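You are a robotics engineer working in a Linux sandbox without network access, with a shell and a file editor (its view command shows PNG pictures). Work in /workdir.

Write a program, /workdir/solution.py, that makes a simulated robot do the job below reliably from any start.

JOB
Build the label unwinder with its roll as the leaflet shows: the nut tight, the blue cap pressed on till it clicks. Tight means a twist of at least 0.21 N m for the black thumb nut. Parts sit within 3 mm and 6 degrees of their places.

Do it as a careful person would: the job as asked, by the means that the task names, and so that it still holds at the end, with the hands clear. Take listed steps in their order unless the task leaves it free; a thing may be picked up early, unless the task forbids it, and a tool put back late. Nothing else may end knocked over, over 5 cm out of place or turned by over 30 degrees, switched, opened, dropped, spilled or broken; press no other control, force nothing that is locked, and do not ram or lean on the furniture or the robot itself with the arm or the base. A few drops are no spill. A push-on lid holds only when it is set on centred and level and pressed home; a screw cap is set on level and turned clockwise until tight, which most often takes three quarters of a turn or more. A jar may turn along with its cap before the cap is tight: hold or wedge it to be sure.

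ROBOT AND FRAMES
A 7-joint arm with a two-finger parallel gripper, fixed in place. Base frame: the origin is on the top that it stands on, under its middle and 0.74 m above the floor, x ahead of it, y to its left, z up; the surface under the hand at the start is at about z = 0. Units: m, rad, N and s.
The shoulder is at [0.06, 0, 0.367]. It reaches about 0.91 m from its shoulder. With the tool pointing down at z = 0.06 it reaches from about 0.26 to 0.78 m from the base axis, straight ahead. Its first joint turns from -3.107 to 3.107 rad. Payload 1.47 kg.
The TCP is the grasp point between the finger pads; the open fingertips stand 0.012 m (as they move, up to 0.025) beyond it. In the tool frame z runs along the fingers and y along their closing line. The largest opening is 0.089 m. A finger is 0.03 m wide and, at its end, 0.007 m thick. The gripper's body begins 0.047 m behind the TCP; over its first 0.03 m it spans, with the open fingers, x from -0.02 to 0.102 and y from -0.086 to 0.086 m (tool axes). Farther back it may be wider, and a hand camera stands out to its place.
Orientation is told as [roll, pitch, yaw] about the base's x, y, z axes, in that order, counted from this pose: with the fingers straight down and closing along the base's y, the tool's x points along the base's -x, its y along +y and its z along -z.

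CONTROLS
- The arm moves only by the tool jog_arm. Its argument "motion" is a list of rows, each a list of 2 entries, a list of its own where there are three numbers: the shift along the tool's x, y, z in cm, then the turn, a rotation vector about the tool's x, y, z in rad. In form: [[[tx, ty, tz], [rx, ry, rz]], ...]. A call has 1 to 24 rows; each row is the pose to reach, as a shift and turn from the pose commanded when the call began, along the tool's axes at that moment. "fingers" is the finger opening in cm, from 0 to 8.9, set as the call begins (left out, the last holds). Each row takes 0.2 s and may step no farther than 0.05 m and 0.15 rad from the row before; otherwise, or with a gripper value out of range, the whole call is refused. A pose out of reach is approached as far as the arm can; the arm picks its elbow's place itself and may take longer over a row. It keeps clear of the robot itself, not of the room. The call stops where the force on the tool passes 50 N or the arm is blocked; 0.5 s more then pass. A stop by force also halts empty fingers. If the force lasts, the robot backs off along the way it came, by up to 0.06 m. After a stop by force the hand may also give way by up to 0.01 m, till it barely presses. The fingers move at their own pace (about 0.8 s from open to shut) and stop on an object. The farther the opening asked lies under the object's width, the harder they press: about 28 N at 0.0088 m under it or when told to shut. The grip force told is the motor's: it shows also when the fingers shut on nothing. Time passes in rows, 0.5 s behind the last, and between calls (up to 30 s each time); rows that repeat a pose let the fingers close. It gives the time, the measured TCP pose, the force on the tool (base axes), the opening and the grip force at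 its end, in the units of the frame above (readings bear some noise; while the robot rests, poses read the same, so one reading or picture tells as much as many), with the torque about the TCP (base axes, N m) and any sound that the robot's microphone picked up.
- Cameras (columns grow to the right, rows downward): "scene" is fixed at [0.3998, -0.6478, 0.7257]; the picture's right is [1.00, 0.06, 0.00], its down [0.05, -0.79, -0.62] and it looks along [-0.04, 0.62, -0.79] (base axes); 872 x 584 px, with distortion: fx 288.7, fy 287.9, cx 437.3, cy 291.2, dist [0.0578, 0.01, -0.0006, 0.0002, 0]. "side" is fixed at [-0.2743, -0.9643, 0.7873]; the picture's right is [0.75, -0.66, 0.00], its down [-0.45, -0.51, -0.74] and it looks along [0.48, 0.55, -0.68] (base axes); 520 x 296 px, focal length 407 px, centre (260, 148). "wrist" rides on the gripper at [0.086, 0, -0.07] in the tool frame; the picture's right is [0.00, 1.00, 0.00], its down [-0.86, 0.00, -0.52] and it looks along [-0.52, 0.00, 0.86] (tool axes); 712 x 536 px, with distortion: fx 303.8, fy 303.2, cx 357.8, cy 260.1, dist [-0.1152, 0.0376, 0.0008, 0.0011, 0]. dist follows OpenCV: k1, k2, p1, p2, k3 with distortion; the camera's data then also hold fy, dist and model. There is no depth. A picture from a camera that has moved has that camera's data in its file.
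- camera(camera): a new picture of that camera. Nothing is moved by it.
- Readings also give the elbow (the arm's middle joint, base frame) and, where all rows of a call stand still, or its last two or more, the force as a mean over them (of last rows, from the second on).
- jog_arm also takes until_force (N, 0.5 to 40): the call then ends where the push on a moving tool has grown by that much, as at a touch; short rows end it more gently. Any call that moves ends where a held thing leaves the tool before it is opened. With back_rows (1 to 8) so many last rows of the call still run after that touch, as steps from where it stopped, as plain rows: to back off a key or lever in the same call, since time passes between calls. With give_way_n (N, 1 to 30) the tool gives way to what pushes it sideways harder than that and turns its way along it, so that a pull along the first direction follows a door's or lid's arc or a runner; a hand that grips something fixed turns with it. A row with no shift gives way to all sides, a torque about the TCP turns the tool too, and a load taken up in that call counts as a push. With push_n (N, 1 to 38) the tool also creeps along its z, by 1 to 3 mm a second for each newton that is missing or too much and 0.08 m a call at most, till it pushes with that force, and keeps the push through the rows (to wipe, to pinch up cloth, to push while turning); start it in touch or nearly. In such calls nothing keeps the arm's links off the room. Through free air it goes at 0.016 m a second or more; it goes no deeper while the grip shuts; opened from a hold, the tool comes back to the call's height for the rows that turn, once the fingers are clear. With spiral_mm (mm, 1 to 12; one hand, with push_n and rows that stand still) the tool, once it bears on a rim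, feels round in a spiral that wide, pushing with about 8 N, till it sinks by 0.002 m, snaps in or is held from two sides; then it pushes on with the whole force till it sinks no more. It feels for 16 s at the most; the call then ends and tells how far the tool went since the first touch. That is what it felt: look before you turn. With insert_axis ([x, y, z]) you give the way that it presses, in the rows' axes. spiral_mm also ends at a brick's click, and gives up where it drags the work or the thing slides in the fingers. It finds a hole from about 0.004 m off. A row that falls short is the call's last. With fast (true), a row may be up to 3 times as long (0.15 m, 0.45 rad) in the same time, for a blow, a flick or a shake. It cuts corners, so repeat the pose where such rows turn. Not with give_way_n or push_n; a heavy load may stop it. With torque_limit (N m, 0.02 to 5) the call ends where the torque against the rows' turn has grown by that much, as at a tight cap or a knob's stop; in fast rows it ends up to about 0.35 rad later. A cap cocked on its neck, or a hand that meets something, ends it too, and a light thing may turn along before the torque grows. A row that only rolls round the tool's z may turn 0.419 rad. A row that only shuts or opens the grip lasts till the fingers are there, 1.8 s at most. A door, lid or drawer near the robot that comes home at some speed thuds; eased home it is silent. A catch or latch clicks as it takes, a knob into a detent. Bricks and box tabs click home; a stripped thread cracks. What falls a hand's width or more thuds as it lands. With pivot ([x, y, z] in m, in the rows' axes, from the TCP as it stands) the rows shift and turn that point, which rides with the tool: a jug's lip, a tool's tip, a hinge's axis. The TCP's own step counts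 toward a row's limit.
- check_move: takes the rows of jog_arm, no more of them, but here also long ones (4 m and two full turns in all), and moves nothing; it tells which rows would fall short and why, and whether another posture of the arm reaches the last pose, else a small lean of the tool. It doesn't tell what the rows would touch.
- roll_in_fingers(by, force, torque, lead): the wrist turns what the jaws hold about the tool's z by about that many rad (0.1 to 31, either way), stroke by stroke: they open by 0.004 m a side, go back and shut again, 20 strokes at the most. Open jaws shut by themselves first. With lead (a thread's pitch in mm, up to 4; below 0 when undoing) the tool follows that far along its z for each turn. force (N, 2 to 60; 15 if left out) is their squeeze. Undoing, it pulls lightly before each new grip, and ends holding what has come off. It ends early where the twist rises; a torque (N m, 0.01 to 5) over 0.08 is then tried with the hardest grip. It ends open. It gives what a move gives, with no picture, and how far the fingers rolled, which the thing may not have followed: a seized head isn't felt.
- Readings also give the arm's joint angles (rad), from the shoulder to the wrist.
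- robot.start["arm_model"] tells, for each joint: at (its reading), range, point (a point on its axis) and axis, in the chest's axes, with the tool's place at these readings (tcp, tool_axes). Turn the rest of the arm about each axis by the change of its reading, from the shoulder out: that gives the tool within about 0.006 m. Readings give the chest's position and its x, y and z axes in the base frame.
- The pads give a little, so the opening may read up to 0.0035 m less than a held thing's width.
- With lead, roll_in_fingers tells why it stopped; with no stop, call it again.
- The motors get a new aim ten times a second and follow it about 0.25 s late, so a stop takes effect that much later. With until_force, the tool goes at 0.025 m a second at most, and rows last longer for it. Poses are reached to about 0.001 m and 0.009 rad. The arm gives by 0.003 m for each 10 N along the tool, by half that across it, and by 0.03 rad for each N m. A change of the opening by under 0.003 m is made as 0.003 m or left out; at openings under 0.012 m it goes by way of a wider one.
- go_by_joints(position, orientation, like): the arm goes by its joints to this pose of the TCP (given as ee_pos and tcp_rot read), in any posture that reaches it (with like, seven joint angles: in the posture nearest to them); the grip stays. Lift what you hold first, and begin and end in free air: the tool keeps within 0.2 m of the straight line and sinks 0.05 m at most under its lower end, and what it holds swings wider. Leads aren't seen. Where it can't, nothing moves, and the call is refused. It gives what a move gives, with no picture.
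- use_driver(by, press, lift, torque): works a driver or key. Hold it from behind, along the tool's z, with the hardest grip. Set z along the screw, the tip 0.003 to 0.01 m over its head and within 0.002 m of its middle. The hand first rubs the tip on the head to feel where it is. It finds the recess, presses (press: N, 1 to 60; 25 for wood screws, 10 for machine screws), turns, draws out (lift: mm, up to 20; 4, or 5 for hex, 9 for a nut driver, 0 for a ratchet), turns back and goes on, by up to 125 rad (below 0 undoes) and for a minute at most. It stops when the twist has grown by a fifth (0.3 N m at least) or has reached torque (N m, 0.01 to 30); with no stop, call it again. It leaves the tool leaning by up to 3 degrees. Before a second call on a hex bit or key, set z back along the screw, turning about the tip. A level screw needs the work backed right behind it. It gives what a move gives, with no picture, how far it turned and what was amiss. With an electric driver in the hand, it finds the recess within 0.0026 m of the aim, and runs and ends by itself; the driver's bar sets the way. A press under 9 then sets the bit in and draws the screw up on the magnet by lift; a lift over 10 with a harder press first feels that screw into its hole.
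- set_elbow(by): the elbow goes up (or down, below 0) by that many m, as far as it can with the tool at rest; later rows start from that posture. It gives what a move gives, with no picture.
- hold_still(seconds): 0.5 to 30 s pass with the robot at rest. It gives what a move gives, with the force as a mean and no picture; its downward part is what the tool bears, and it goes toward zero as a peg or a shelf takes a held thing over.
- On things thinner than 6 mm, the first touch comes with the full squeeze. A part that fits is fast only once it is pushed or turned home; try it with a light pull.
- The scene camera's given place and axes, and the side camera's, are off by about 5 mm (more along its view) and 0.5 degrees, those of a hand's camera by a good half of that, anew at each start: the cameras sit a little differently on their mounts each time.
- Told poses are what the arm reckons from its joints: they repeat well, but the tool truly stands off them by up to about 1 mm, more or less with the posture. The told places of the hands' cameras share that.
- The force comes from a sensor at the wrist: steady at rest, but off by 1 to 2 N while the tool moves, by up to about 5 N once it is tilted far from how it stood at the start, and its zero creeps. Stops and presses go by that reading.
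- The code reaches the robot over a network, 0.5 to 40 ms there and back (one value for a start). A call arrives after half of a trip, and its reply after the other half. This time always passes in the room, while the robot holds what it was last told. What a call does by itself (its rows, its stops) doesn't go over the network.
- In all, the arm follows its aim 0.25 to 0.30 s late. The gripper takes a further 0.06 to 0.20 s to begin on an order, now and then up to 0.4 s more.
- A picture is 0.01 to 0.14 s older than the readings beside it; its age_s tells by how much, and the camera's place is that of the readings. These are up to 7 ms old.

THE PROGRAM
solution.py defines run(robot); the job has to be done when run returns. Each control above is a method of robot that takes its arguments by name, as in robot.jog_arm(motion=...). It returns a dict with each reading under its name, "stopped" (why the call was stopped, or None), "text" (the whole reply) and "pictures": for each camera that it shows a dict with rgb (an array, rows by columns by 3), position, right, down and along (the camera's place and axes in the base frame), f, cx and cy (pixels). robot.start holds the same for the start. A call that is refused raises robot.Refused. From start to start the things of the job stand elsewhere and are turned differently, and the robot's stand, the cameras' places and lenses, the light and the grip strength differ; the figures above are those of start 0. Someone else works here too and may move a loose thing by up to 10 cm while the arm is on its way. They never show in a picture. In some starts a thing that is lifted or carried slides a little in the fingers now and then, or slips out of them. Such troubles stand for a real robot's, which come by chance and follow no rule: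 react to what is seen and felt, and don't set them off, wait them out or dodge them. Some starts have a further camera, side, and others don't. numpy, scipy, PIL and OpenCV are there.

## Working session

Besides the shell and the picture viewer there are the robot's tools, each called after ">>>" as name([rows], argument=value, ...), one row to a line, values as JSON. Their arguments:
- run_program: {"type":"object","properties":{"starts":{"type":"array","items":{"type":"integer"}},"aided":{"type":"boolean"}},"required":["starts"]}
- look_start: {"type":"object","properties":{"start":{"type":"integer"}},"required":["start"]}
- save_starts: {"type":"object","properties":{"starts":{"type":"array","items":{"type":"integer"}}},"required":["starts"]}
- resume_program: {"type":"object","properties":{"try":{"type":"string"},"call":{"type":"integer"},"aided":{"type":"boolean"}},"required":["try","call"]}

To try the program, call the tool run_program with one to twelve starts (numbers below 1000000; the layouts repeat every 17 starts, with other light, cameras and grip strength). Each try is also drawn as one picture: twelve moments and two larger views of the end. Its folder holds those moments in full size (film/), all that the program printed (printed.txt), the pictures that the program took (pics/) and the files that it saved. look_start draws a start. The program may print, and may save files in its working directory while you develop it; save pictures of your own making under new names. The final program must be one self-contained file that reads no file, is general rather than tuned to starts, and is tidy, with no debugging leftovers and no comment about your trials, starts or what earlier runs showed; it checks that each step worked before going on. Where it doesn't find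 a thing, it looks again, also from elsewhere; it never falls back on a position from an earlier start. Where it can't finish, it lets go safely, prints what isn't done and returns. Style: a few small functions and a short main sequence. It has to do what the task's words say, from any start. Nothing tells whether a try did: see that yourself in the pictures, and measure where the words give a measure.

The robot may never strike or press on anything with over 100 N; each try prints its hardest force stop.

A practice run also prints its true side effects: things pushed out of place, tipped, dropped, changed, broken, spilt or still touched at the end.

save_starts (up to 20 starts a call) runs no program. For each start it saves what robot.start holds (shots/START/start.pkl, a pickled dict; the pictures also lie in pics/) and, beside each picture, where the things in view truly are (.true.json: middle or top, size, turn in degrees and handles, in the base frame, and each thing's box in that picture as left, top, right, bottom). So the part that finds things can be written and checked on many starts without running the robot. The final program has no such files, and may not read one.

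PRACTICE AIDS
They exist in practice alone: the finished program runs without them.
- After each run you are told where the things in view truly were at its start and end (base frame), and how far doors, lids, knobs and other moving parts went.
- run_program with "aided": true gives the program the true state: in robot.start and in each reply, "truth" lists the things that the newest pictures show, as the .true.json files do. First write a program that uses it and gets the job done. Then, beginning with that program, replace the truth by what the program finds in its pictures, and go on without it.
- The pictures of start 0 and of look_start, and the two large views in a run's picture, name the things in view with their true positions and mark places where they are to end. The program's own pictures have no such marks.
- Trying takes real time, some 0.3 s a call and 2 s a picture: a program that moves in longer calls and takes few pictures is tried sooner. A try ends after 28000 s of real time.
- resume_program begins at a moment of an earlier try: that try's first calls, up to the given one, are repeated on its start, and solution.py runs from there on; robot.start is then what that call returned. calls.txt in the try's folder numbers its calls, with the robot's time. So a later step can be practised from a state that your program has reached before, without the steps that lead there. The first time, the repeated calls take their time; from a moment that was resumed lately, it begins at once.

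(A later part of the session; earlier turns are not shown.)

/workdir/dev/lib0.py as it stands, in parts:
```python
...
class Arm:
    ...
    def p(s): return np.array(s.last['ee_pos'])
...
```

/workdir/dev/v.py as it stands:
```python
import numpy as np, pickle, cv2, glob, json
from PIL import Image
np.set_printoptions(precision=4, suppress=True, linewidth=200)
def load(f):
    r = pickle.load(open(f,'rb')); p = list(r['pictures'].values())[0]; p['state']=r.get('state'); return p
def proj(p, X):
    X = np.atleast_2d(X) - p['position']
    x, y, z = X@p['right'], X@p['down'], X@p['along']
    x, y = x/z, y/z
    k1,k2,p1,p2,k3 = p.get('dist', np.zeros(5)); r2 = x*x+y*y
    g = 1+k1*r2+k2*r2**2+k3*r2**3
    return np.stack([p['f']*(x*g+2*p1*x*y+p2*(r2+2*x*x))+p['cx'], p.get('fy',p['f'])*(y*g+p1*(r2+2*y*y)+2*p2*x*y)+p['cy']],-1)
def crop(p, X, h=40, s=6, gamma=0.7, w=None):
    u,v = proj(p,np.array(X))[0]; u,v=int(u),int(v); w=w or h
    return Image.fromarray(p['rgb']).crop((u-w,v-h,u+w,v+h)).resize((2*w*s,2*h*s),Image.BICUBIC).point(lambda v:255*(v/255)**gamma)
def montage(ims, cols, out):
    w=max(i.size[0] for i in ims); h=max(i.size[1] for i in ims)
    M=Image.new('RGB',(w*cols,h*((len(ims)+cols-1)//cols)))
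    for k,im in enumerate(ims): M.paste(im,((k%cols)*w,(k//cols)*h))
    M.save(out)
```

```bash
cd /workdir; cat > dev/col.py <<'EOF'
import sys; sys.path.insert(0,'dev')
from v import *
import os
def truth(i):
    T={}
    for c in ('scene','wrist','side'):
        f=f'shots/{i}/pics/000_{c}.true.json'
        if os.path.exists(f):
            for t in json.load(open(f))['things']: T.setdefault(t['name'],t)
    return T
def feats(rgb):
    im=np.log(cv2.GaussianBlur(rgb.astype(np.float32),(0,0),0.8)+4)
    return np.dstack([im[...,0]-im[...,1], im[...,2]-im[...,1], im.mean(2)])
def woodref(F):
    a,b=F[::4,::4,0].ravel(),F[::4,::4,1].ravel(); L=F[::4,::4,2].ravel()
    m=(a-b>0.25)&(a>0)&(a<0.5)&(b<-0.1)&(b>-0.8)&(L>3.3)
    return np.median(np.c_[a,b,L][m],0), m.mean()
if __name__=='__main__':
    P={'green bush':[(0.008,0.012)],'grey platter':[(0.03,0.003)],'narrow label roll':[(0.021,0.04)],'orange flange':[(0.028,0.011)],'red brake ring':[(0.01,0.01)],'black thumb nut':[(0.005,0.029)],'guide spool':[(0.008,0.052),(0.0,0.02)],'blue end cap':[(0.003,0.016)],'unwinder base':[(0.03,0.014)],'orange bottle':[(0.003,0.087)],'green bottle':[(0.003,0.087)],'purple bottle':[(0.003,0.087)],'pink bottle':[(0.003,0.087)]}
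    for cam in ('wrist','scene'):
        out={}; refs=[]
        for i in sorted(int(x) for x in os.listdir('shots')):
            s=pickle.load(open(f'shots/{i}/start.pkl','rb')); p=s['pictures'][cam]; F=feats(p['rgb']); ref,fr=woodref(F); refs.append([*ref,fr])
            for t in json.load(open(f'shots/{i}/pics/000_{cam}.true.json'))['things']:
                for k,(r,z) in enumerate(P.get(t['name'],[])):
                    an=np.linspace(0,6.28,12); X=np.c_[t['centre'][0]+r*np.cos(an),t['centre'][1]+r*np.sin(an),0*an+z]
                    uv=proj(p,X).round().astype(int)
                    if (uv<0).any() or (uv[:,0]>=F.shape[1]).any() or (uv[:,1]>=(300 if cam=='wrist' else F.shape[0])).any(): continue
                    out.setdefault(t['name']+str(k),[]).append(np.median(F[uv[:,1],uv[:,0]],0)-ref)
        print(cam,'ref',np.percentile(refs,[0,50,100],axis=0).round(2).T.tolist())
        for n,v in out.items(): print(f'{n:20s}',len(v),np.percentile(v,[0,10,50,90,100],axis=0).round(2).T.tolist())
    for i in (17,20,37): print(i, {n[:8]:t['centre'][:2] for n,t in truth(i).items()}, list(pickle.load(open(f'shots/{i}/start.pkl','rb'))['pictures']))
EOF
python3 dev/col.py
```

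```text
wrist ref [[0.09, 0.14, 0.24], [-0.36, -0.29, -0.23], [4.31, 4.54, 4.89], [0.31, 0.44, 0.57]]
unwinder base0       25 [[-0.37, -0.37, -0.33, -0.27, -0.23], [0.36, 0.4, 0.46, 0.48, 0.49], [-0.82, -0.68, -0.49, -0.29, 0.08]]
grey platter0        21 [[-0.25, -0.25, -0.25, -0.22, -0.21], [0.32, 0.33, 0.36, 0.36, 0.37], [-0.14, 0.14, 0.21, 0.32, 0.47]]
orange flange0       23 [[0.23, 0.34, 0.45, 0.47, 0.48], [-0.73, -0.71, -0.57, -0.19, -0.0], [-0.47, -0.45, -0.36, 0.01, 0.14]]
guide spool0         25 [[-0.21, -0.19, -0.19, -0.17, -0.15], [0.22, 0.24, 0.27, 0.28, 0.29], [0.18, 0.35, 0.5, 0.56, 0.59]]
guide spool1         28 [[-0.19, -0.18, -0.14, -0.08, -0.05], [0.11, 0.16, 0.23, 0.26, 0.27], [-0.38, -0.2, 0.38, 0.52, 0.58]]
green bush0          28 [[-1.17, -1.07, -0.92, -0.45, -0.12], [-0.21, -0.2, -0.12, 0.0, 0.07], [-0.84, -0.6, -0.43, -0.0, 0.04]]
narrow label roll0   22 [[-0.34, -0.33, -0.32, -0.29, -0.25], [0.35, 0.37, 0.39, 0.41, 0.42], [0.15, 0.25, 0.38, 0.46, 0.54]]
red brake ring0      20 [[0.65, 0.71, 0.75, 0.79, 0.83], [0.17, 0.2, 0.24, 0.26, 0.27], [-1.0, -0.64, -0.52, -0.4, -0.34]]
black thumb nut0     25 [[-0.29, -0.27, -0.24, -0.21, -0.2], [0.32, 0.33, 0.36, 0.38, 0.41], [-1.34, -1.17, -0.92, -0.77, -0.49]]
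purple bottle0       11 [[0.08, 0.14, 0.18, 0.23, 0.23], [0.89, 0.95, 1.02, 1.08, 1.08], [-0.14, -0.12, 0.04, 0.1, 0.18]]
green bottle0        19 [[-1.0, -0.96, -0.84, -0.7, -0.31], [-0.19, -0.19, -0.15, -0.11, -0.03], [-0.58, -0.42, -0.22, 0.0, 0.06]]
orange bottle0       10 [[0.28, 0.31, 0.35, 0.36, 0.38], [-0.46, -0.45, -0.4, -0.22, -0.17], [-0.38, -0.29, -0.01, 0.15, 0.26]]
pink bottle0         14 [[0.16, 0.25, 0.28, 0.31, 0.31], [0.44, 0.48, 0.52, 0.53, 0.54], [0.01, 0.27, 0.31, 0.47, 0.52]]
blue end cap0        24 [[-0.77, -0.75, -0.56, -0.15, -0.06], [0.18, 0.42, 0.82, 0.91, 0.92], [-0.55, -0.48, -0.23, 0.02, 0.07]]
scene ref [[0.02, 0.15, 0.24], [-0.4, -0.3, -0.19], [4.23, 4.56, 4.89], [0.08, 0.28, 0.45]]
unwinder base0       37 [[-0.39, -0.36, -0.34, -0.26, -0.23], [0.36, 0.39, 0.47, 0.49, 0.5], [-0.82, -0.7, -0.58, -0.26, -0.04]]
green bush0          37 [[-1.09, -0.94, -0.69, -0.48, -0.11], [-0.21, -0.19, -0.14, 0.02, 0.05], [-0.83, -0.71, -0.49, -0.24, 0.07]]
grey platter0        37 [[-0.27, -0.25, -0.24, -0.23, -0.22], [0.32, 0.33, 0.35, 0.37, 0.37], [-0.15, -0.0, 0.23, 0.31, 0.52]]
narrow label roll0   37 [[-0.34, -0.32, -0.28, -0.25, -0.16], [0.21, 0.34, 0.38, 0.4, 0.41], [-0.17, 0.05, 0.26, 0.44, 0.48]]
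orange flange0       37 [[-0.15, 0.37, 0.43, 0.46, 0.47], [-0.76, -0.69, -0.56, -0.26, 0.29], [-0.57, -0.52, -0.36, -0.11, 0.36]]
red brake ring0      37 [[0.18, 0.5, 0.69, 0.75, 0.78], [0.05, 0.1, 0.19, 0.24, 0.25], [-1.12, -0.83, -0.66, -0.44, -0.2]]
guide spool0         37 [[-0.21, -0.2, -0.17, -0.15, -0.11], [0.16, 0.22, 0.26, 0.28, 0.3], [0.03, 0.09, 0.37, 0.47, 0.54]]
guide spool1         37 [[-0.21, -0.18, -0.15, -0.12, -0.11], [0.19, 0.2, 0.24, 0.27, 0.27], [-0.38, -0.03, 0.19, 0.41, 0.58]]
black thumb nut0     37 [[-0.28, -0.25, -0.22, -0.17, -0.05], [0.11, 0.29, 0.34, 0.37, 0.38], [-1.22, -1.15, -1.0, -0.6, -0.26]]
blue end cap0        37 [[-0.71, -0.66, -0.54, -0.22, 0.02], [-0.02, 0.51, 0.8, 0.88, 0.91], [-0.83, -0.55, -0.32, -0.13, -0.05]]
purple bottle0       15 [[0.07, 0.1, 0.16, 0.23, 0.3], [0.48, 0.68, 0.94, 1.02, 1.05], [-0.61, -0.29, -0.12, 0.02, 0.15]]
green bottle0        23 [[-0.97, -0.92, -0.8, -0.33, -0.16], [-0.35, -0.22, -0.15, -0.1, -0.03], [-0.68, -0.62, -0.36, -0.14, -0.04]]
orange bottle0       13 [[0.2, 0.24, 0.32, 0.34, 0.36], [-0.57, -0.49, -0.31, -0.13, 0.31], [-0.51, -0.44, -0.18, 0.02, 0.23]]
pink bottle0         18 [[-0.04, 0.18, 0.26, 0.29, 0.29], [0.27, 0.38, 0.5, 0.53, 0.53], [-0.54, -0.05, 0.24, 0.38, 0.43]]
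17 {'unwinder': [0.582, -0.374], 'green bu': [0.429, -0.527], 'grey pla': [0.256, -0.212], 'narrow l': [0.354, -0.608], 'orange f': [0.094, -0.392], 'red brak': [0.448, -0.693], 'guide sp': [0.158, -0.675], 'black th': [0.402, -0.366], 'blue end': [0.404, -0.421], 'green bo': [0.27, -0.11], 'pink bot': [0.2, -0.11], 'orange b': [0.27, -0.04]} ['scene', 'wrist', 'side']
20 {'unwinder': [0.391, -0.197], 'green bu': [0.58, 0.19], 'grey pla': [0.588, 0.044], 'narrow l': [0.163, 0.102], 'orange f': [0.433, 0.297], 'red brak': [0.254, 0.096], 'guide sp': [0.281, 0.303], 'black th': [0.239, -0.031], 'blue end': [0.326, 0.243], 'green bo': [0.74, 0.13], 'pink bot': [0.74, 0.2], 'purple b': [0.81, 0.06], 'orange b': [0.81, 0.13]} ['scene', 'wrist', 'side']
37 {'unwinder': [0.391, -0.197], 'green bu': [0.58, 0.19], 'grey pla': [0.588, 0.044], 'narrow l': [0.163, 0.102], 'orange f': [0.433, 0.297], 'red brak': [0.254, 0.096], 'guide sp': [0.281, 0.303], 'black th': [0.239, -0.031], 'blue end': [0.326, 0.243]} ['scene', 'wrist', 'side']
```

```bash
cd /workdir; cat > dev/ped.py <<'EOF'
import sys; sys.path.insert(0,'dev')
from v import *
from scipy.optimize import least_squares
s=4/3.
# top corners of the pedestal as seen in scene pictures (montage coordinates)
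obs={'FR':[(0,(269,213),(0,0)),(2,(1699,341),(1308,0),'FL'),(9,(274,255),(0,0)),(10,(929,236),(654,0)),(4,(979,640),(654,438))]}
def pic(i,c='scene'): return pickle.load(open(f'shots/{i}/start.pkl','rb'))['pictures'][c]
def tri(o):
    f=lambda X: np.concatenate([proj(pic(i),X)[0]-np.array(uv) for i,uv in o])
    r=least_squares(f,[0.1,0,0.1]); return r.x, r.fun.round(1)
m=lambda uv,o:((uv[0]-o[0])*s,(uv[1]-o[1])*s)
print(tri([(0,m((269,213),(0,0))),(9,m((274,255),(0,0))),(10,m((929,236),(654,0))),(4,m((979,640),(654,438))),(2,m((1692,205),(1308,0)))]))
print(tri([(0,m((194,208),(0,0))),(10,m((822,273),(654,0))),(4,m((890,632),(654,438)))]))
print(tri([(0,m((283,156),(0,0))),(9,m((355,336),(0,0))),(2,m((1699,341),(1308,0)))]))
EOF
python3 dev/ped.py; python3 - <<'EOF'
import sys; sys.path.insert(0,'/workdir/dev')
from v import *
ims=[]
for i,c in ((0,'scene'),(9,'scene'),(3,'scene'),(3,'wrist'),(0,'side'),(0,'wrist')):
    p=pickle.load(open(f'/workdir/shots/{i}/start.pkl','rb'))['pictures'][c]
    ims.append(crop(p,[0.03,0,0.08],h=100,w=130,s=2,gamma=0.55))
montage(ims,3,'/workdir/pics/a.png')
EOF
```

```text
(array([ 0.1402, -0.1263,  0.0872]), array([-1.1, -2.3, -2. , -4. , -2.6, -2.4,  1.4,  5.1, -0.5,  3.4]))
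(array([-0.1218, -0.1459,  0.1126]), array([-0.5, -0.6,  0.1, -1.1, -0.5,  1.7]))
(array([0.1395, 0.225 , 0.0909]), array([ 1.8, -1.5,  1.7,  6.8,  3. , -6.2]))
```

View /workdir/pics/a.png

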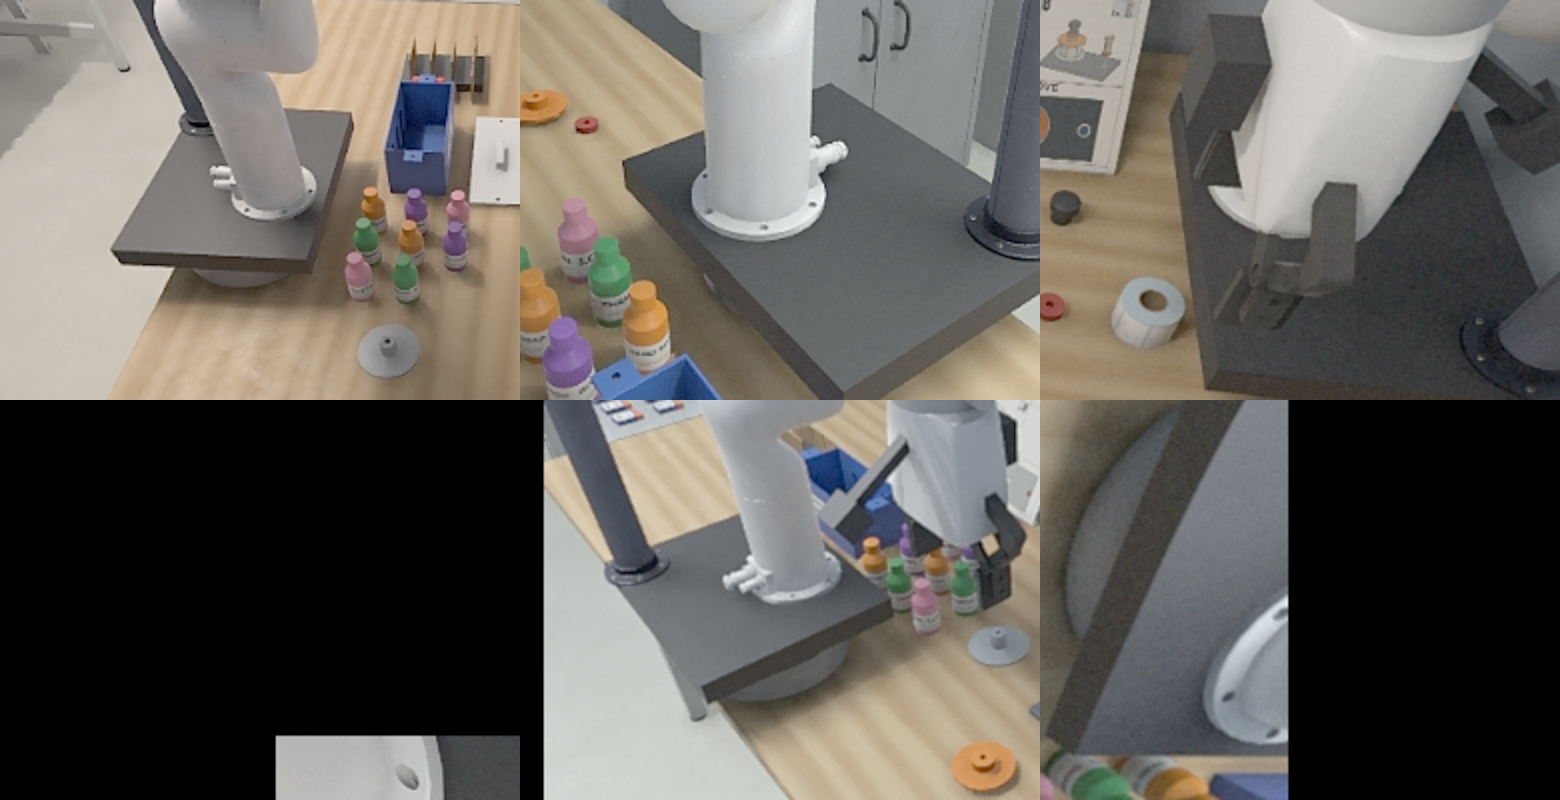

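```bash
cd /workdir; cat > dev/fit0.py <<'EOF'
import sys; sys.path.insert(0,'dev')
from v import *
from scipy.spatial.transform import Rotation as Rot
from scipy.optimize import least_squares
def corrected(p, m):
    A=np.array([p['right'],p['down'],p['along']]); q=dict(p)
    q['position']=p['position']+A.T@m[:3]; B=Rot.from_rotvec(m[3:]).as_matrix()@A
    q['right'],q['down'],q['along']=B; return q
def prep(p):
    im=cv2.GaussianBlur(p['rgb'].astype(np.float32),(0,0),0.7)
    from col import feats, woodref
    ref,_=woodref(feats(p['rgb']))
    w=im/np.exp([ref[0],0,ref[1]]).astype(np.float32)
    p['ch']=np.dstack([w.mean(2), w[...,2]-w[...,0], w[...,1]-0.5*(w[...,0]+w[...,2])]).astype(np.float32); return p
def measure(p,X,T,reach,W):
    uv=proj(p,X); t=proj(p,X+1e-4*T)-uv; t/=np.linalg.norm(t,axis=1)[:,None]; n=np.c_[-t[:,1],t[:,0]]
    s=np.arange(-reach-1,reach+1.01,0.5); prof=0
    for k in (-1.5,0,1.5):
        g=(uv[:,None]+s[None,:,None]*n[:,None]+k*t[:,None]).astype(np.float32)
        prof=prof+cv2.remap(p['ch'],g[...,0],g[...,1],cv2.INTER_CUBIC)/3
    G=np.linalg.norm((prof[:,2:]-prof[:,:-2])*W,axis=2); s=s[1:-1]
    i=np.argmax((G*np.exp(-0.5*(s/reach)**2))[:,1:-1],1)+1; r=np.arange(len(i))
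    a,b,c=G[r,i-1],G[r,i],G[r,i+1]; d=s[i]+0.5*np.clip(0.5*(a-c)/np.minimum(a-2*b+c,-1e-6),-1,1)
    return uv+d[:,None]*n,n,b
def plate_pts(x,inset=0):
    a=np.linspace(-.092,.092,40); b=np.linspace(-.052,.052,24); P=[];T=[]
    for s in(-1,1):
        P+= [np.c_[a,0*a+s*(.06-inset),0*a], np.c_[0*b+s*(.1-inset),b,0*b]]; T+=[np.tile([1,0,0],(40,1)),np.tile([0,1,0],(24,1))]
    R=Rot.from_euler('z',x[3]).as_matrix()
    return np.vstack(P)@R.T+x[:3], np.vstack(T)@R.T
def ba(ps,W,x0,free_inset=True,verbose=False):
    x=np.r_[x0,0,np.zeros(6)]
    for reach in (10,5,2.5,2):
        M=[]
        for p in ps:
            q=corrected(p,x[5:]); X,T=plate_pts(x[:4],x[4]); uv,n,g=measure(q,X,T,reach,W)
            ok=(uv[:,1]<285)&(uv[:,1]>8)&(uv[:,0]>8)&(uv[:,0]<704)&(g>2); M.append((uv,n,ok))
        def f(y):
            X,_=plate_pts(y[:4],y[4])
            return np.concatenate([((proj(corrected(p,y[5:]),X)-uv)*n).sum(1)[ok] for p,(uv,n,ok) in zip(ps,M)]+[[(y[2]-.014)/1e-5,y[4]/(0.01 if free_inset else 1e-6)],y[5:8]/0.003,y[8:]/0.005])
        r=least_squares(f,x,loss='cauchy',f_scale=max(.5,reach/4),x_scale=1e-3); x=r.x
    return x,np.median(np.abs(r.fun))
if __name__=='__main__':
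    ps=[prep(load(f'runs/003_start0/base{k}.pkl')) for k in range(18)]
    for W in ([0,1,0],[0.3,1,1],[1,1,1]):
      for sel in (range(18),[0,1,2,7],[5,6,7,3],[8,9,10,15]):
        for fi in (True,):
          x,e=ba([ps[k] for k in sel],np.array(W),[.26,-.45,.014,-np.pi/2],fi)
          print(W,(x[:2]*1000).round(2),np.degrees(x[3]).round(2),'inset',(x[4]*1000).round(2),'t',(x[5:8]*1000).round(2),'r',np.degrees(x[8:]).round(2),round(e,2))
EOF
python3 dev/fit0.py
```

```text
[0, 1, 0] [ 261.16 -450.69] -89.9 inset 0.77 t [1.52 3.62 0.67] r [-0.39  0.25  0.14] 0.38
[0, 1, 0] [ 260.99 -450.51] -89.99 inset 0.46 t [ 0.77  3.96 -0.09] r [-0.43  0.01  0.01] 0.37
[0, 1, 0] [ 261.36 -450.71] -89.9 inset 0.55 t [ 1.6   3.06 -0.39] r [-0.21  0.32  0.05] 0.32
[0, 1, 0] [ 261.4  -451.88] -90.04 inset 1.65 t [1.88 3.32 2.98] r [-0.26  0.35  0.03] 0.39
[0.3, 1, 1] [ 261.15 -450.65] -89.88 inset 0.69 t [1.59 3.2  0.39] r [-0.28  0.25  0.14] 0.41
[0.3, 1, 1] [ 261.04 -450.46] -90.0 inset 0.34 t [ 0.94  4.13 -0.22] r [-0.47  0.03  0.02] 0.36
[0.3, 1, 1] [ 261.36 -450.68] -89.83 inset 0.37 t [ 0.98  2.67 -0.88] r [-0.1   0.15  0.06] 0.29
[0.3, 1, 1] [ 261.4  -451.74] -90.01 inset 1.59 t [1.59 3.81 3.18] r [-0.41  0.26  0.04] 0.4
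[1, 1, 1] [ 261.03 -450.69] -89.89 inset 0.18 t [ 1.92  3.11 -0.63] r [-0.15  0.37 -0.02] 0.25
[1, 1, 1] [ 261.09 -450.65] -89.79 inset -0.08 t [ 1.1   6.41 -0.69] r [-0.98  0.07  0.02] 0.34
[1, 1, 1] [ 262.61 -451.78] -89.88 inset -2.8 t [ 2.45  6.68 -6.55] r [-0.79  0.53  0.02] 0.22
[1, 1, 1] [ 260.97 -451.12] -89.9 inset 0.4 t [ 2.28  3.44 -0.23] r [-0.22  0.51  0.01] 0.13
```

```bash
cd /workdir; cat > dev/t1.py <<'EOF'
import sys; sys.path.insert(0,'dev')
from fit0 import *
ps=[prep(load(f'runs/003_start0/base{k}.pkl')) for k in range(18)]
W=np.array([0,1,0]); x,e=ba(ps,W,[.26,-.45,.014,-np.pi/2])
ims=[]
for k in (0,2,7,8):
    q=corrected(ps[k],x[5:]); X,T=plate_pts(x[:4],x[4]); uv,n,g=measure(q,X,T,2,W); d=((uv-proj(q,X))*n).sum(1)
    print(k,[d[a:b][(uv[a:b,1]<285)][::4].round(1).tolist() for a,b in ((0,40),(40,64),(64,104),(104,128))])
for k,c in ((0,[.2,-.35,.014]),(0,[.32,-.35,.014]),(0,[.2,-.55,.014]),(17,[.32,-.55,.014]),(17,[.2,-.55,.014]),(16,[.2,-.35,.014])):
    ims.append(crop(corrected(ps[k],x[5:]),c,h=25,s=10))
montage(ims,3,'pics/a.png')
EOF
python3 dev/t1.py
```

```text
0 [[0.7, 0.9, 0.2, 0.3, 0.3, 0.4, 0.6, 0.7, 0.8, 1.0], [0.1, 0.2, -0.1, -0.2, -0.5, -0.2], [], [0.7, 1.0, 0.4, 0.5, -0.2, 0.4]]
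2 [[0.6, 0.3, 0.2, 0.1, 0.4, 0.1, 0.6], [1.0, 0.4, -0.2, -0.2, -0.2, -0.2], [0.1, 0.4, -0.2, 0.2, 0.5, 0.2, 0.4], []]
7 [[-0.5, -0.6, -1.0, -0.9, -0.5, 0.1, 0.1, -0.5, 0.1, 0.5], [-0.5, 0.5, -0.5, -0.0], [0.2, 0.6, 0.4, 0.2, -0.5, -0.5, -0.6, -0.4], [-2.0, -0.0, -0.6, -0.8, -0.5, -1.1]]
8 [[0.6, 0.6, 0.0, -0.0, -0.1, -0.5, -0.5, -0.4, -0.2, 0.4], [0.1, 0.5, -0.2, -0.1, 0.2, -0.1], [], [1.0, 0.6, 0.3, 0.1, 0.1, 0.1]]
```

View /workdir/pics/a.png

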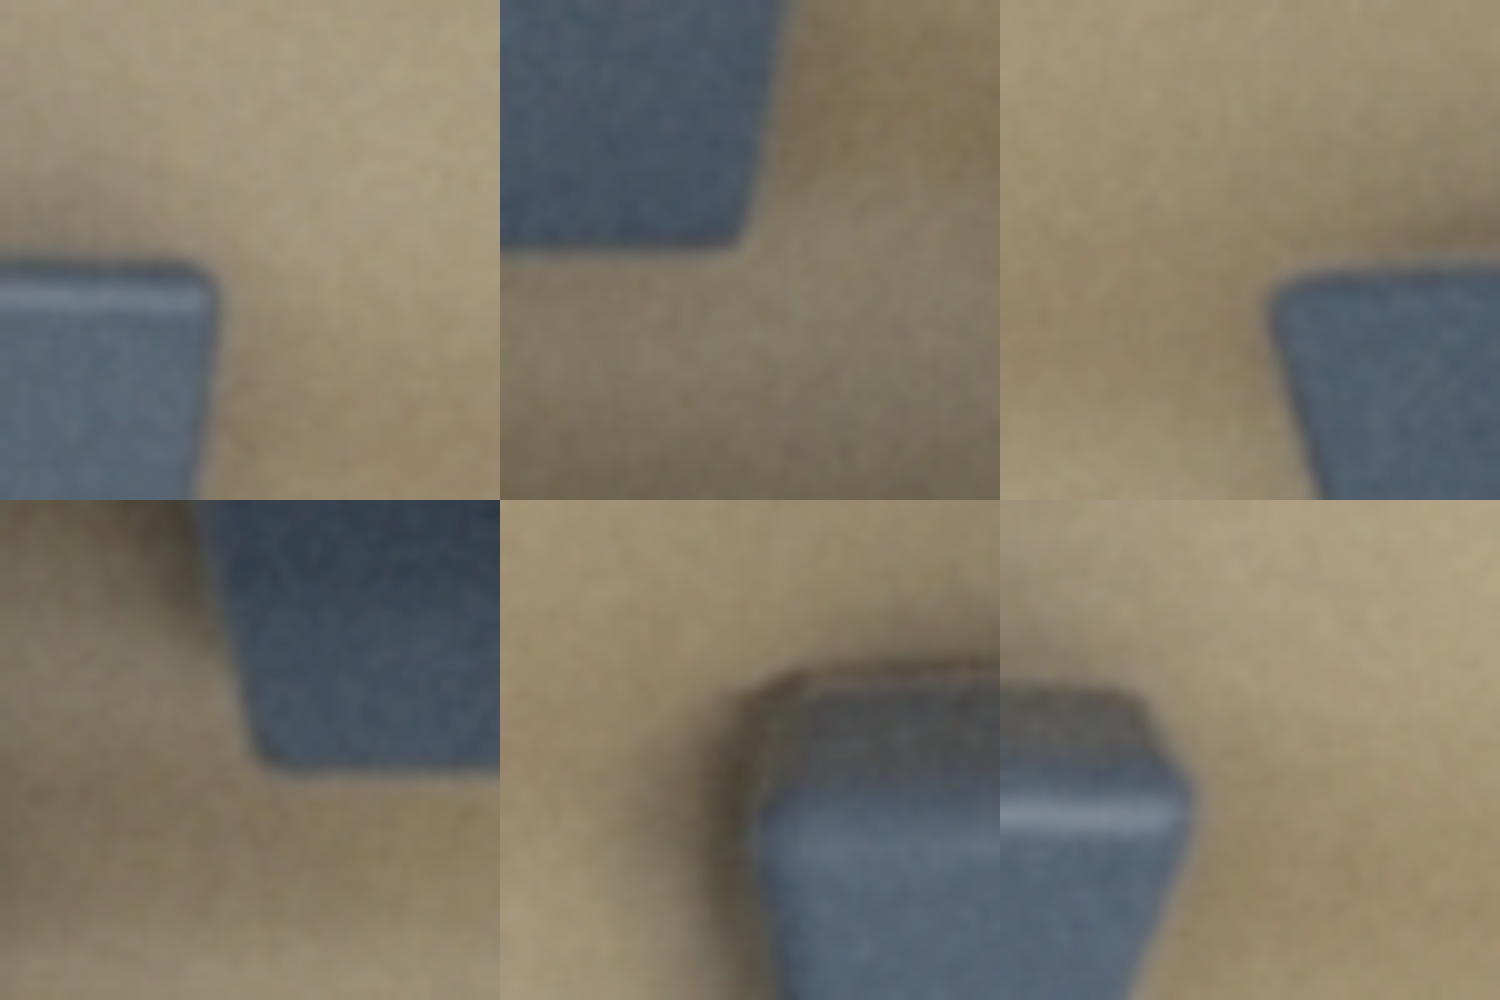

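```bash
cd /workdir; cat > dev/t1.py <<'EOF'
import sys; sys.path.insert(0,'dev')
from fit0 import *
def plate_outline(eye,rho,slack=0.0):
    P=[];T=[];I=[]
    for k,(n,h,l) in enumerate((([1,0,0],.1,.06),([-1,0,0],.1,.06),([0,1,0],.06,.1),([0,-1,0],.06,.1))):
        n=np.array(n,float); t=np.cross([0,0,1],n); c=n*(h-rho)+[0,0,-rho]
        if eye@n>h+slack: continue
        d=eye-c; m=np.cross(t,d); m/=np.linalg.norm(m); m*=np.sign(m@n)
        s=np.arange(-l+.008,l-.007,.004); P.append(c+rho*m+s[:,None]*t); T.append(np.tile(t,(len(s),1))); I.append(np.tile(m,(len(s),1)))
    return np.vstack(P),np.vstack(T),np.vstack(I)
def ba2(ps,W,x0,rho,sb,show=False):
    x=np.r_[x0,0,np.zeros(6)]
    for reach in (10,5,2.5,2):
        M=[]
        for p in ps:
            q=corrected(p,x[5:]); R=Rot.from_euler('z',x[3]).as_matrix(); P,T,I=plate_outline(R.T@(q['position']-x[:3]),rho)
            uv,n,g=measure(q,P@R.T+x[:3],T@R.T,reach,W)
            sg=np.sign(((proj(q,(P+1e-3*I)@R.T+x[:3])-proj(q,P@R.T+x[:3]))*n).sum(1))
            ok=((uv[:,1]<290)|((abs(uv[:,0]-356)<90)&(uv[:,1]<450)))&(uv[:,1]>8)&(uv[:,0]>8)&(uv[:,0]<704)&(g>2); M.append((P[ok],uv[ok],(n*sg[:,None])[ok]))
        def f(y):
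            R=Rot.from_euler('z',y[3]).as_matrix()
            return np.concatenate([((proj(corrected(p,y[5:]),P@R.T+y[:3])-uv)*n).sum(1)+y[4]*1e3 for p,(P,uv,n) in zip(ps,M)]+[[(y[2]-.014)/1e-5,y[4]/sb],y[5:8]/0.03,y[8:]/0.05])
        r=least_squares(f,x,loss='cauchy',f_scale=max(.5,reach/4),x_scale=1e-3); x=r.x
    if show:
        o=0
        for P,uv,n in M: print(r.fun[o:o+len(P)][::4].round(1).tolist()); o+=len(P)
    return x,np.median(np.abs(r.fun))
if __name__=='__main__':
  ps=[prep(load(f'runs/003_start0/base{k}.pkl')) for k in range(18)]
  for W,rho,sb in (([1,1,1],.002,1e-2),([1,1,1],.003,1e-6),([1,1,1],.002,1e-6),([1,0,0],.002,1e-6)):
      for sel in (range(18),[0,1,2,7],[5,6,7,3],[8,9,10,15],[0,2,7,16,17]):
          x,e=ba2([ps[k] for k in sel],np.array(W),[.26,-.45,.014,-np.pi/2],rho,sb)
          print(W,rho,(x[:2]*1000).round(2),np.degrees(x[3]).round(2),'bias',(x[4]*1000).round(2),'t',(x[5:8]*1000).round(2),'r',np.degrees(x[8:]).round(2),round(e,2))
  ba2([ps[k] for k in [0,1,2,7]],np.array([1,1,1]),[.26,-.45,.014,-np.pi/2],.002,1e-2,True)
EOF
python3 dev/t1.py
```

```text
[1, 1, 1] 0.002 [ 261.06 -450.69] -89.91 bias -0.4 t [1.68 1.84 0.66] r [-0.08  0.33 -0.06] 0.21
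[1, 1, 1] 0.002 [ 255.64 -450.4 ] -99.98 bias 0.01 t [15.73  3.82  1.08] r [-0.21  5.31 -8.7 ] 0.25
[1, 1, 1] 0.002 [ 260.96 -450.66] -90.49 bias -0.5 t [2.65 1.69 0.71] r [-0.07  0.66 -0.57] 0.17
[1, 1, 1] 0.002 [ 260.07 -450.78] -89.24 bias -0.46 t [0.71 2.45 0.83] r [-0.25  0.02  0.52] 0.11
[1, 1, 1] 0.002 [ 260.88 -450.72] -89.91 bias -0.24 t [1.83 1.24 0.4 ] r [ 0.01  0.33 -0.05] 0.16
[1, 1, 1] 0.003 [ 261.05 -450.67] -89.89 bias -0.0 t [1.8  1.44 0.6 ] r [-0.01  0.35 -0.04] 0.22
[1, 1, 1] 0.003 [ 255.11 -450.34] -101.02 bias -0.0 t [17.35  3.48  1.88] r [-0.15  5.88 -9.6 ] 0.24
[1, 1, 1] 0.003 [ 260.93 -450.8 ] -90.43 bias -0.0 t [2.53 1.05 0.39] r [ 0.06  0.64 -0.52] 0.17
[1, 1, 1] 0.003 [ 259.09 -450.55] -88.51 bias -0.0 t [-0.25  1.8   0.46] r [-0.12 -0.32  1.14] 0.11
[1, 1, 1] 0.003 [ 260.88 -450.71] -89.91 bias 0.0 t [1.73 0.8  0.64] r [ 0.06  0.31 -0.06] 0.16
[1, 1, 1] 0.002 [ 261.05 -450.68] -89.89 bias -0.0 t [1.92 2.02 0.01] r [-0.06  0.38 -0.03] 0.23
[1, 1, 1] 0.002 [ 255.76 -450.4 ] -99.77 bias -0.0 t [15.44  3.84  1.04] r [-0.23  5.21 -8.54] 0.24
[1, 1, 1] 0.002 [ 260.82 -450.87] -90.6 bias -0.0 t [ 2.77  1.45 -0.3 ] r [ 0.04  0.73 -0.66] 0.15
[1, 1, 1] 0.002 [ 258.69 -450.51] -88.21 bias -0.0 t [-0.52  2.31 -0.22] r [-0.15 -0.43  1.41] 0.12
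[1, 1, 1] 0.002 [ 260.86 -450.76] -89.88 bias -0.0 t [1.74 1.17 0.02] r [ 0.06  0.31 -0.03] 0.16
[1, 0, 0] 0.002 [ 261.23 -451.1 ] -89.89 bias -0.0 t [1.08 2.22 0.07] r [ 0.09  0.2  -0.05] 0.28
[1, 0, 0] 0.002 [ 260.53 -450.98] -90.83 bias -0.0 t [2.97 1.3  0.86] r [ 0.12  0.73 -0.75] 0.24
[1, 0, 0] 0.002 [ 261.12 -450.95] -90.13 bias -0.0 t [ 2.01  1.02 -0.17] r [ 0.13  0.48 -0.24] 0.19
[1, 0, 0] 0.002 [ 259.6 -450.7] -88.88 bias -0.0 t [-0.05  2.15  0.1 ] r [-0.13 -0.19  0.78] 0.12
[1, 0, 0] 0.002 [ 261.16 -450.9 ] -89.86 bias 0.0 t [1.49 1.7  0.73] r [-0.01  0.24  0.02] 0.18
[-0.7, -0.7, -0.6, -0.5, -0.7, -0.8, -0.4, -0.0, -0.0, -0.0, -0.2, -0.1, -0.1, -0.4, 0.2, 0.3, -0.0, 0.1, 0.4, -0.1, 0.1, 0.2, 0.2, 0.1, 0.1]
[-0.1, -0.0, -0.1, -0.1, 0.3, 0.3, 0.3, 0.4, 0.6, 0.8, 0.6, 0.2, 0.2, 0.4, 0.3, -0.3, 0.3, 0.3, -0.0, 0.1, 0.2, 0.3, -0.5, -0.2, -0.4, -0.2, -0.5, -0.0, -0.3, -0.6, -0.5, -0.5, -0.3, -0.4]
[-0.0, 0.0, 0.0, 0.0, -0.2, -0.2, -0.4, -0.2, -0.1, -0.3, -0.3, -0.2, 0.1, -0.6, -0.1, 0.7, -0.2, 0.2, -0.1, 0.3, 0.5, 0.4, 0.5, 0.3, 0.5, 0.3, 0.6, 0.6, 0.4, 0.4, 0.4]
[0.3, 0.7, 0.2, 0.4, 0.4, 0.7, 0.4, -0.2, -0.1, -0.1, -0.4, 0.0, 0.4, -0.4, -0.5, -0.1, -0.5, -0.1, 0.4, 0.1, -0.0, -0.1, -0.1, 0.0, -0.1]
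```

```bash
cd /workdir; cat > dev/t2.py <<'EOF'
import sys; sys.path.insert(0,'dev')
from t1 import *
ps=[prep(load(f'runs/003_start0/base{k}.pkl')) for k in range(18)]
W=np.array([1,1,1]); x,e=ba2(ps,W,[.26,-.45,.014,-np.pi/2],.002,1e-2); m=x[5:]
for c,r,z0,z1 in (([.26,-.415],.004,.092,.107),([.26,-.415],.004,.02,.05),([.26,-.525],.003,.06,.082),([.26,-.525],.008,.015,.021)):
  for sel in (range(8),range(8,16)):
    y=np.array([*c,r])
    for reach in (4,2,1.5):
        M=[]
        for k in sel:
            q=corrected(ps[k],m); e=q['position'][:2]-y[:2]; ph=np.arctan2(e[1],e[0]); dp=np.arccos(r/np.linalg.norm(e))
            zz=np.linspace(z0,z1,10); U=np.vstack([np.tile([np.cos(ph+s*dp),np.sin(ph+s*dp),0],(10,1)) for s in (-1,1)]); Z=np.c_[np.zeros((20,2)),np.r_[zz,zz]]
            uv,n,g=measure(q,U*y[2]+Z+[y[0],y[1],0],np.tile([0,0,1.],(20,1)),reach,W); M.append((q,U,Z,uv,n,g>3))
        f=lambda y: np.concatenate([((proj(q,U*y[2]+Z+[y[0],y[1],0])-uv)*n).sum(1)[ok] for q,U,Z,uv,n,ok in M])
        R=least_squares(f,y,loss='cauchy',f_scale=.5,x_scale=1e-3); y=R.x
    print(z0,z1,(y*1000).round(2),np.median(abs(R.fun)).round(2))
# plate position from each view alone with the calibrated mount
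for k in range(18):
    q=corrected(ps[k],m); y=x[:4].copy()
    for reach in (3,2):
        R=Rot.from_euler('z',y[3]).as_matrix(); P,T,I=plate_outline(R.T@(q['position']-y[:3]),.003)
        uv,n,g=measure(q,P@R.T+y[:3],T@R.T,reach,W); ok=((uv[:,1]<290)|((abs(uv[:,0]-356)<90)&(uv[:,1]<450)))&(uv[:,1]>8)&(g>2)
        f=lambda y: np.r_[((proj(q,P@Rot.from_euler('z',y[3]).as_matrix().T+y[:3])-uv)*n).sum(1)[ok],(y[:3]-x[:3])/.003]
        r=least_squares(f,y,loss='cauchy',f_scale=.5,x_scale=1e-3); y=r.x
    print(k,(y[:3]*1000).round(2),np.degrees(y[3]).round(2),ok.sum(),np.median(abs(r.fun)).round(2), ps[k]['state']['joint angles'][2], ps[k]['age_s'])
EOF
python3 dev/t2.py
```

```text
0.092 0.107 [ 261.61 -415.96    3.28] 0.5
0.092 0.107 [ 260.36 -415.73    3.74] 0.32
0.02 0.05 [ 261.18 -415.78    3.7 ] 0.36
0.02 0.05 [ 260.88 -415.71    3.88] 0.24
0.06 0.082 [ 261.24 -525.89    2.85] 0.48
0.06 0.082 [ 261.09 -525.69    2.92] 0.32
0.015 0.021 [ 260.82 -525.66    6.05] 0.8
0.015 0.021 [ 261.22 -525.82    6.68] 0.34
0 [ 260.17 -451.     15.05] -89.99 100 0.07 0.016 0.027
1 [ 260.51 -451.04   14.22] -90.05 134 0.17 -0.091 0.034
2 [ 260.8  -451.     14.02] -89.97 121 0.08 -1.047 0.031
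3 [ 261.08 -451.     13.9 ] -89.88 108 0.06 -1.595 0.045
4 [ 261.05 -450.9    13.86] -89.89 108 0.08 -1.595 0.043
5 [ 261.46 -451.05   13.59] -89.88 121 0.09 -1.592 0.017
6 [ 261.07 -450.72   13.98] -89.86 101 0.06 -1.571 0.023
7 [ 261.25 -450.51   14.31] -89.88 99 0.14 -1.56 0.043
8 [ 261.13 -450.43   14.12] -89.86 101 0.06 -1.536 0.03
9 [ 261.16 -450.5    13.83] -89.9 120 0.13 -1.55 0.037
10 [ 261.1  -451.04   13.74] -89.92 96 0.07 -1.566 0.034
11 [ 260.97 -450.65   13.87] -89.91 100 0.08 -1.585 0.031
12 [ 260.97 -450.65   13.88] -89.92 100 0.1 -1.585 0.029
13 [ 261.11 -451.03   13.7 ] -89.91 96 0.07 -1.58 0.027
14 [ 261.14 -450.32   13.67] -89.95 101 0.07 -1.562 0.023
15 [ 260.92 -450.54   14.1 ] -89.88 49 0.09 -1.55 0.019
16 [ 261.   -450.78   14.53] -89.83 101 0.07 -1.471 0.026
17 [ 260.8  -450.9    14.65] -89.91 93 0.11 -1.353 0.029
```

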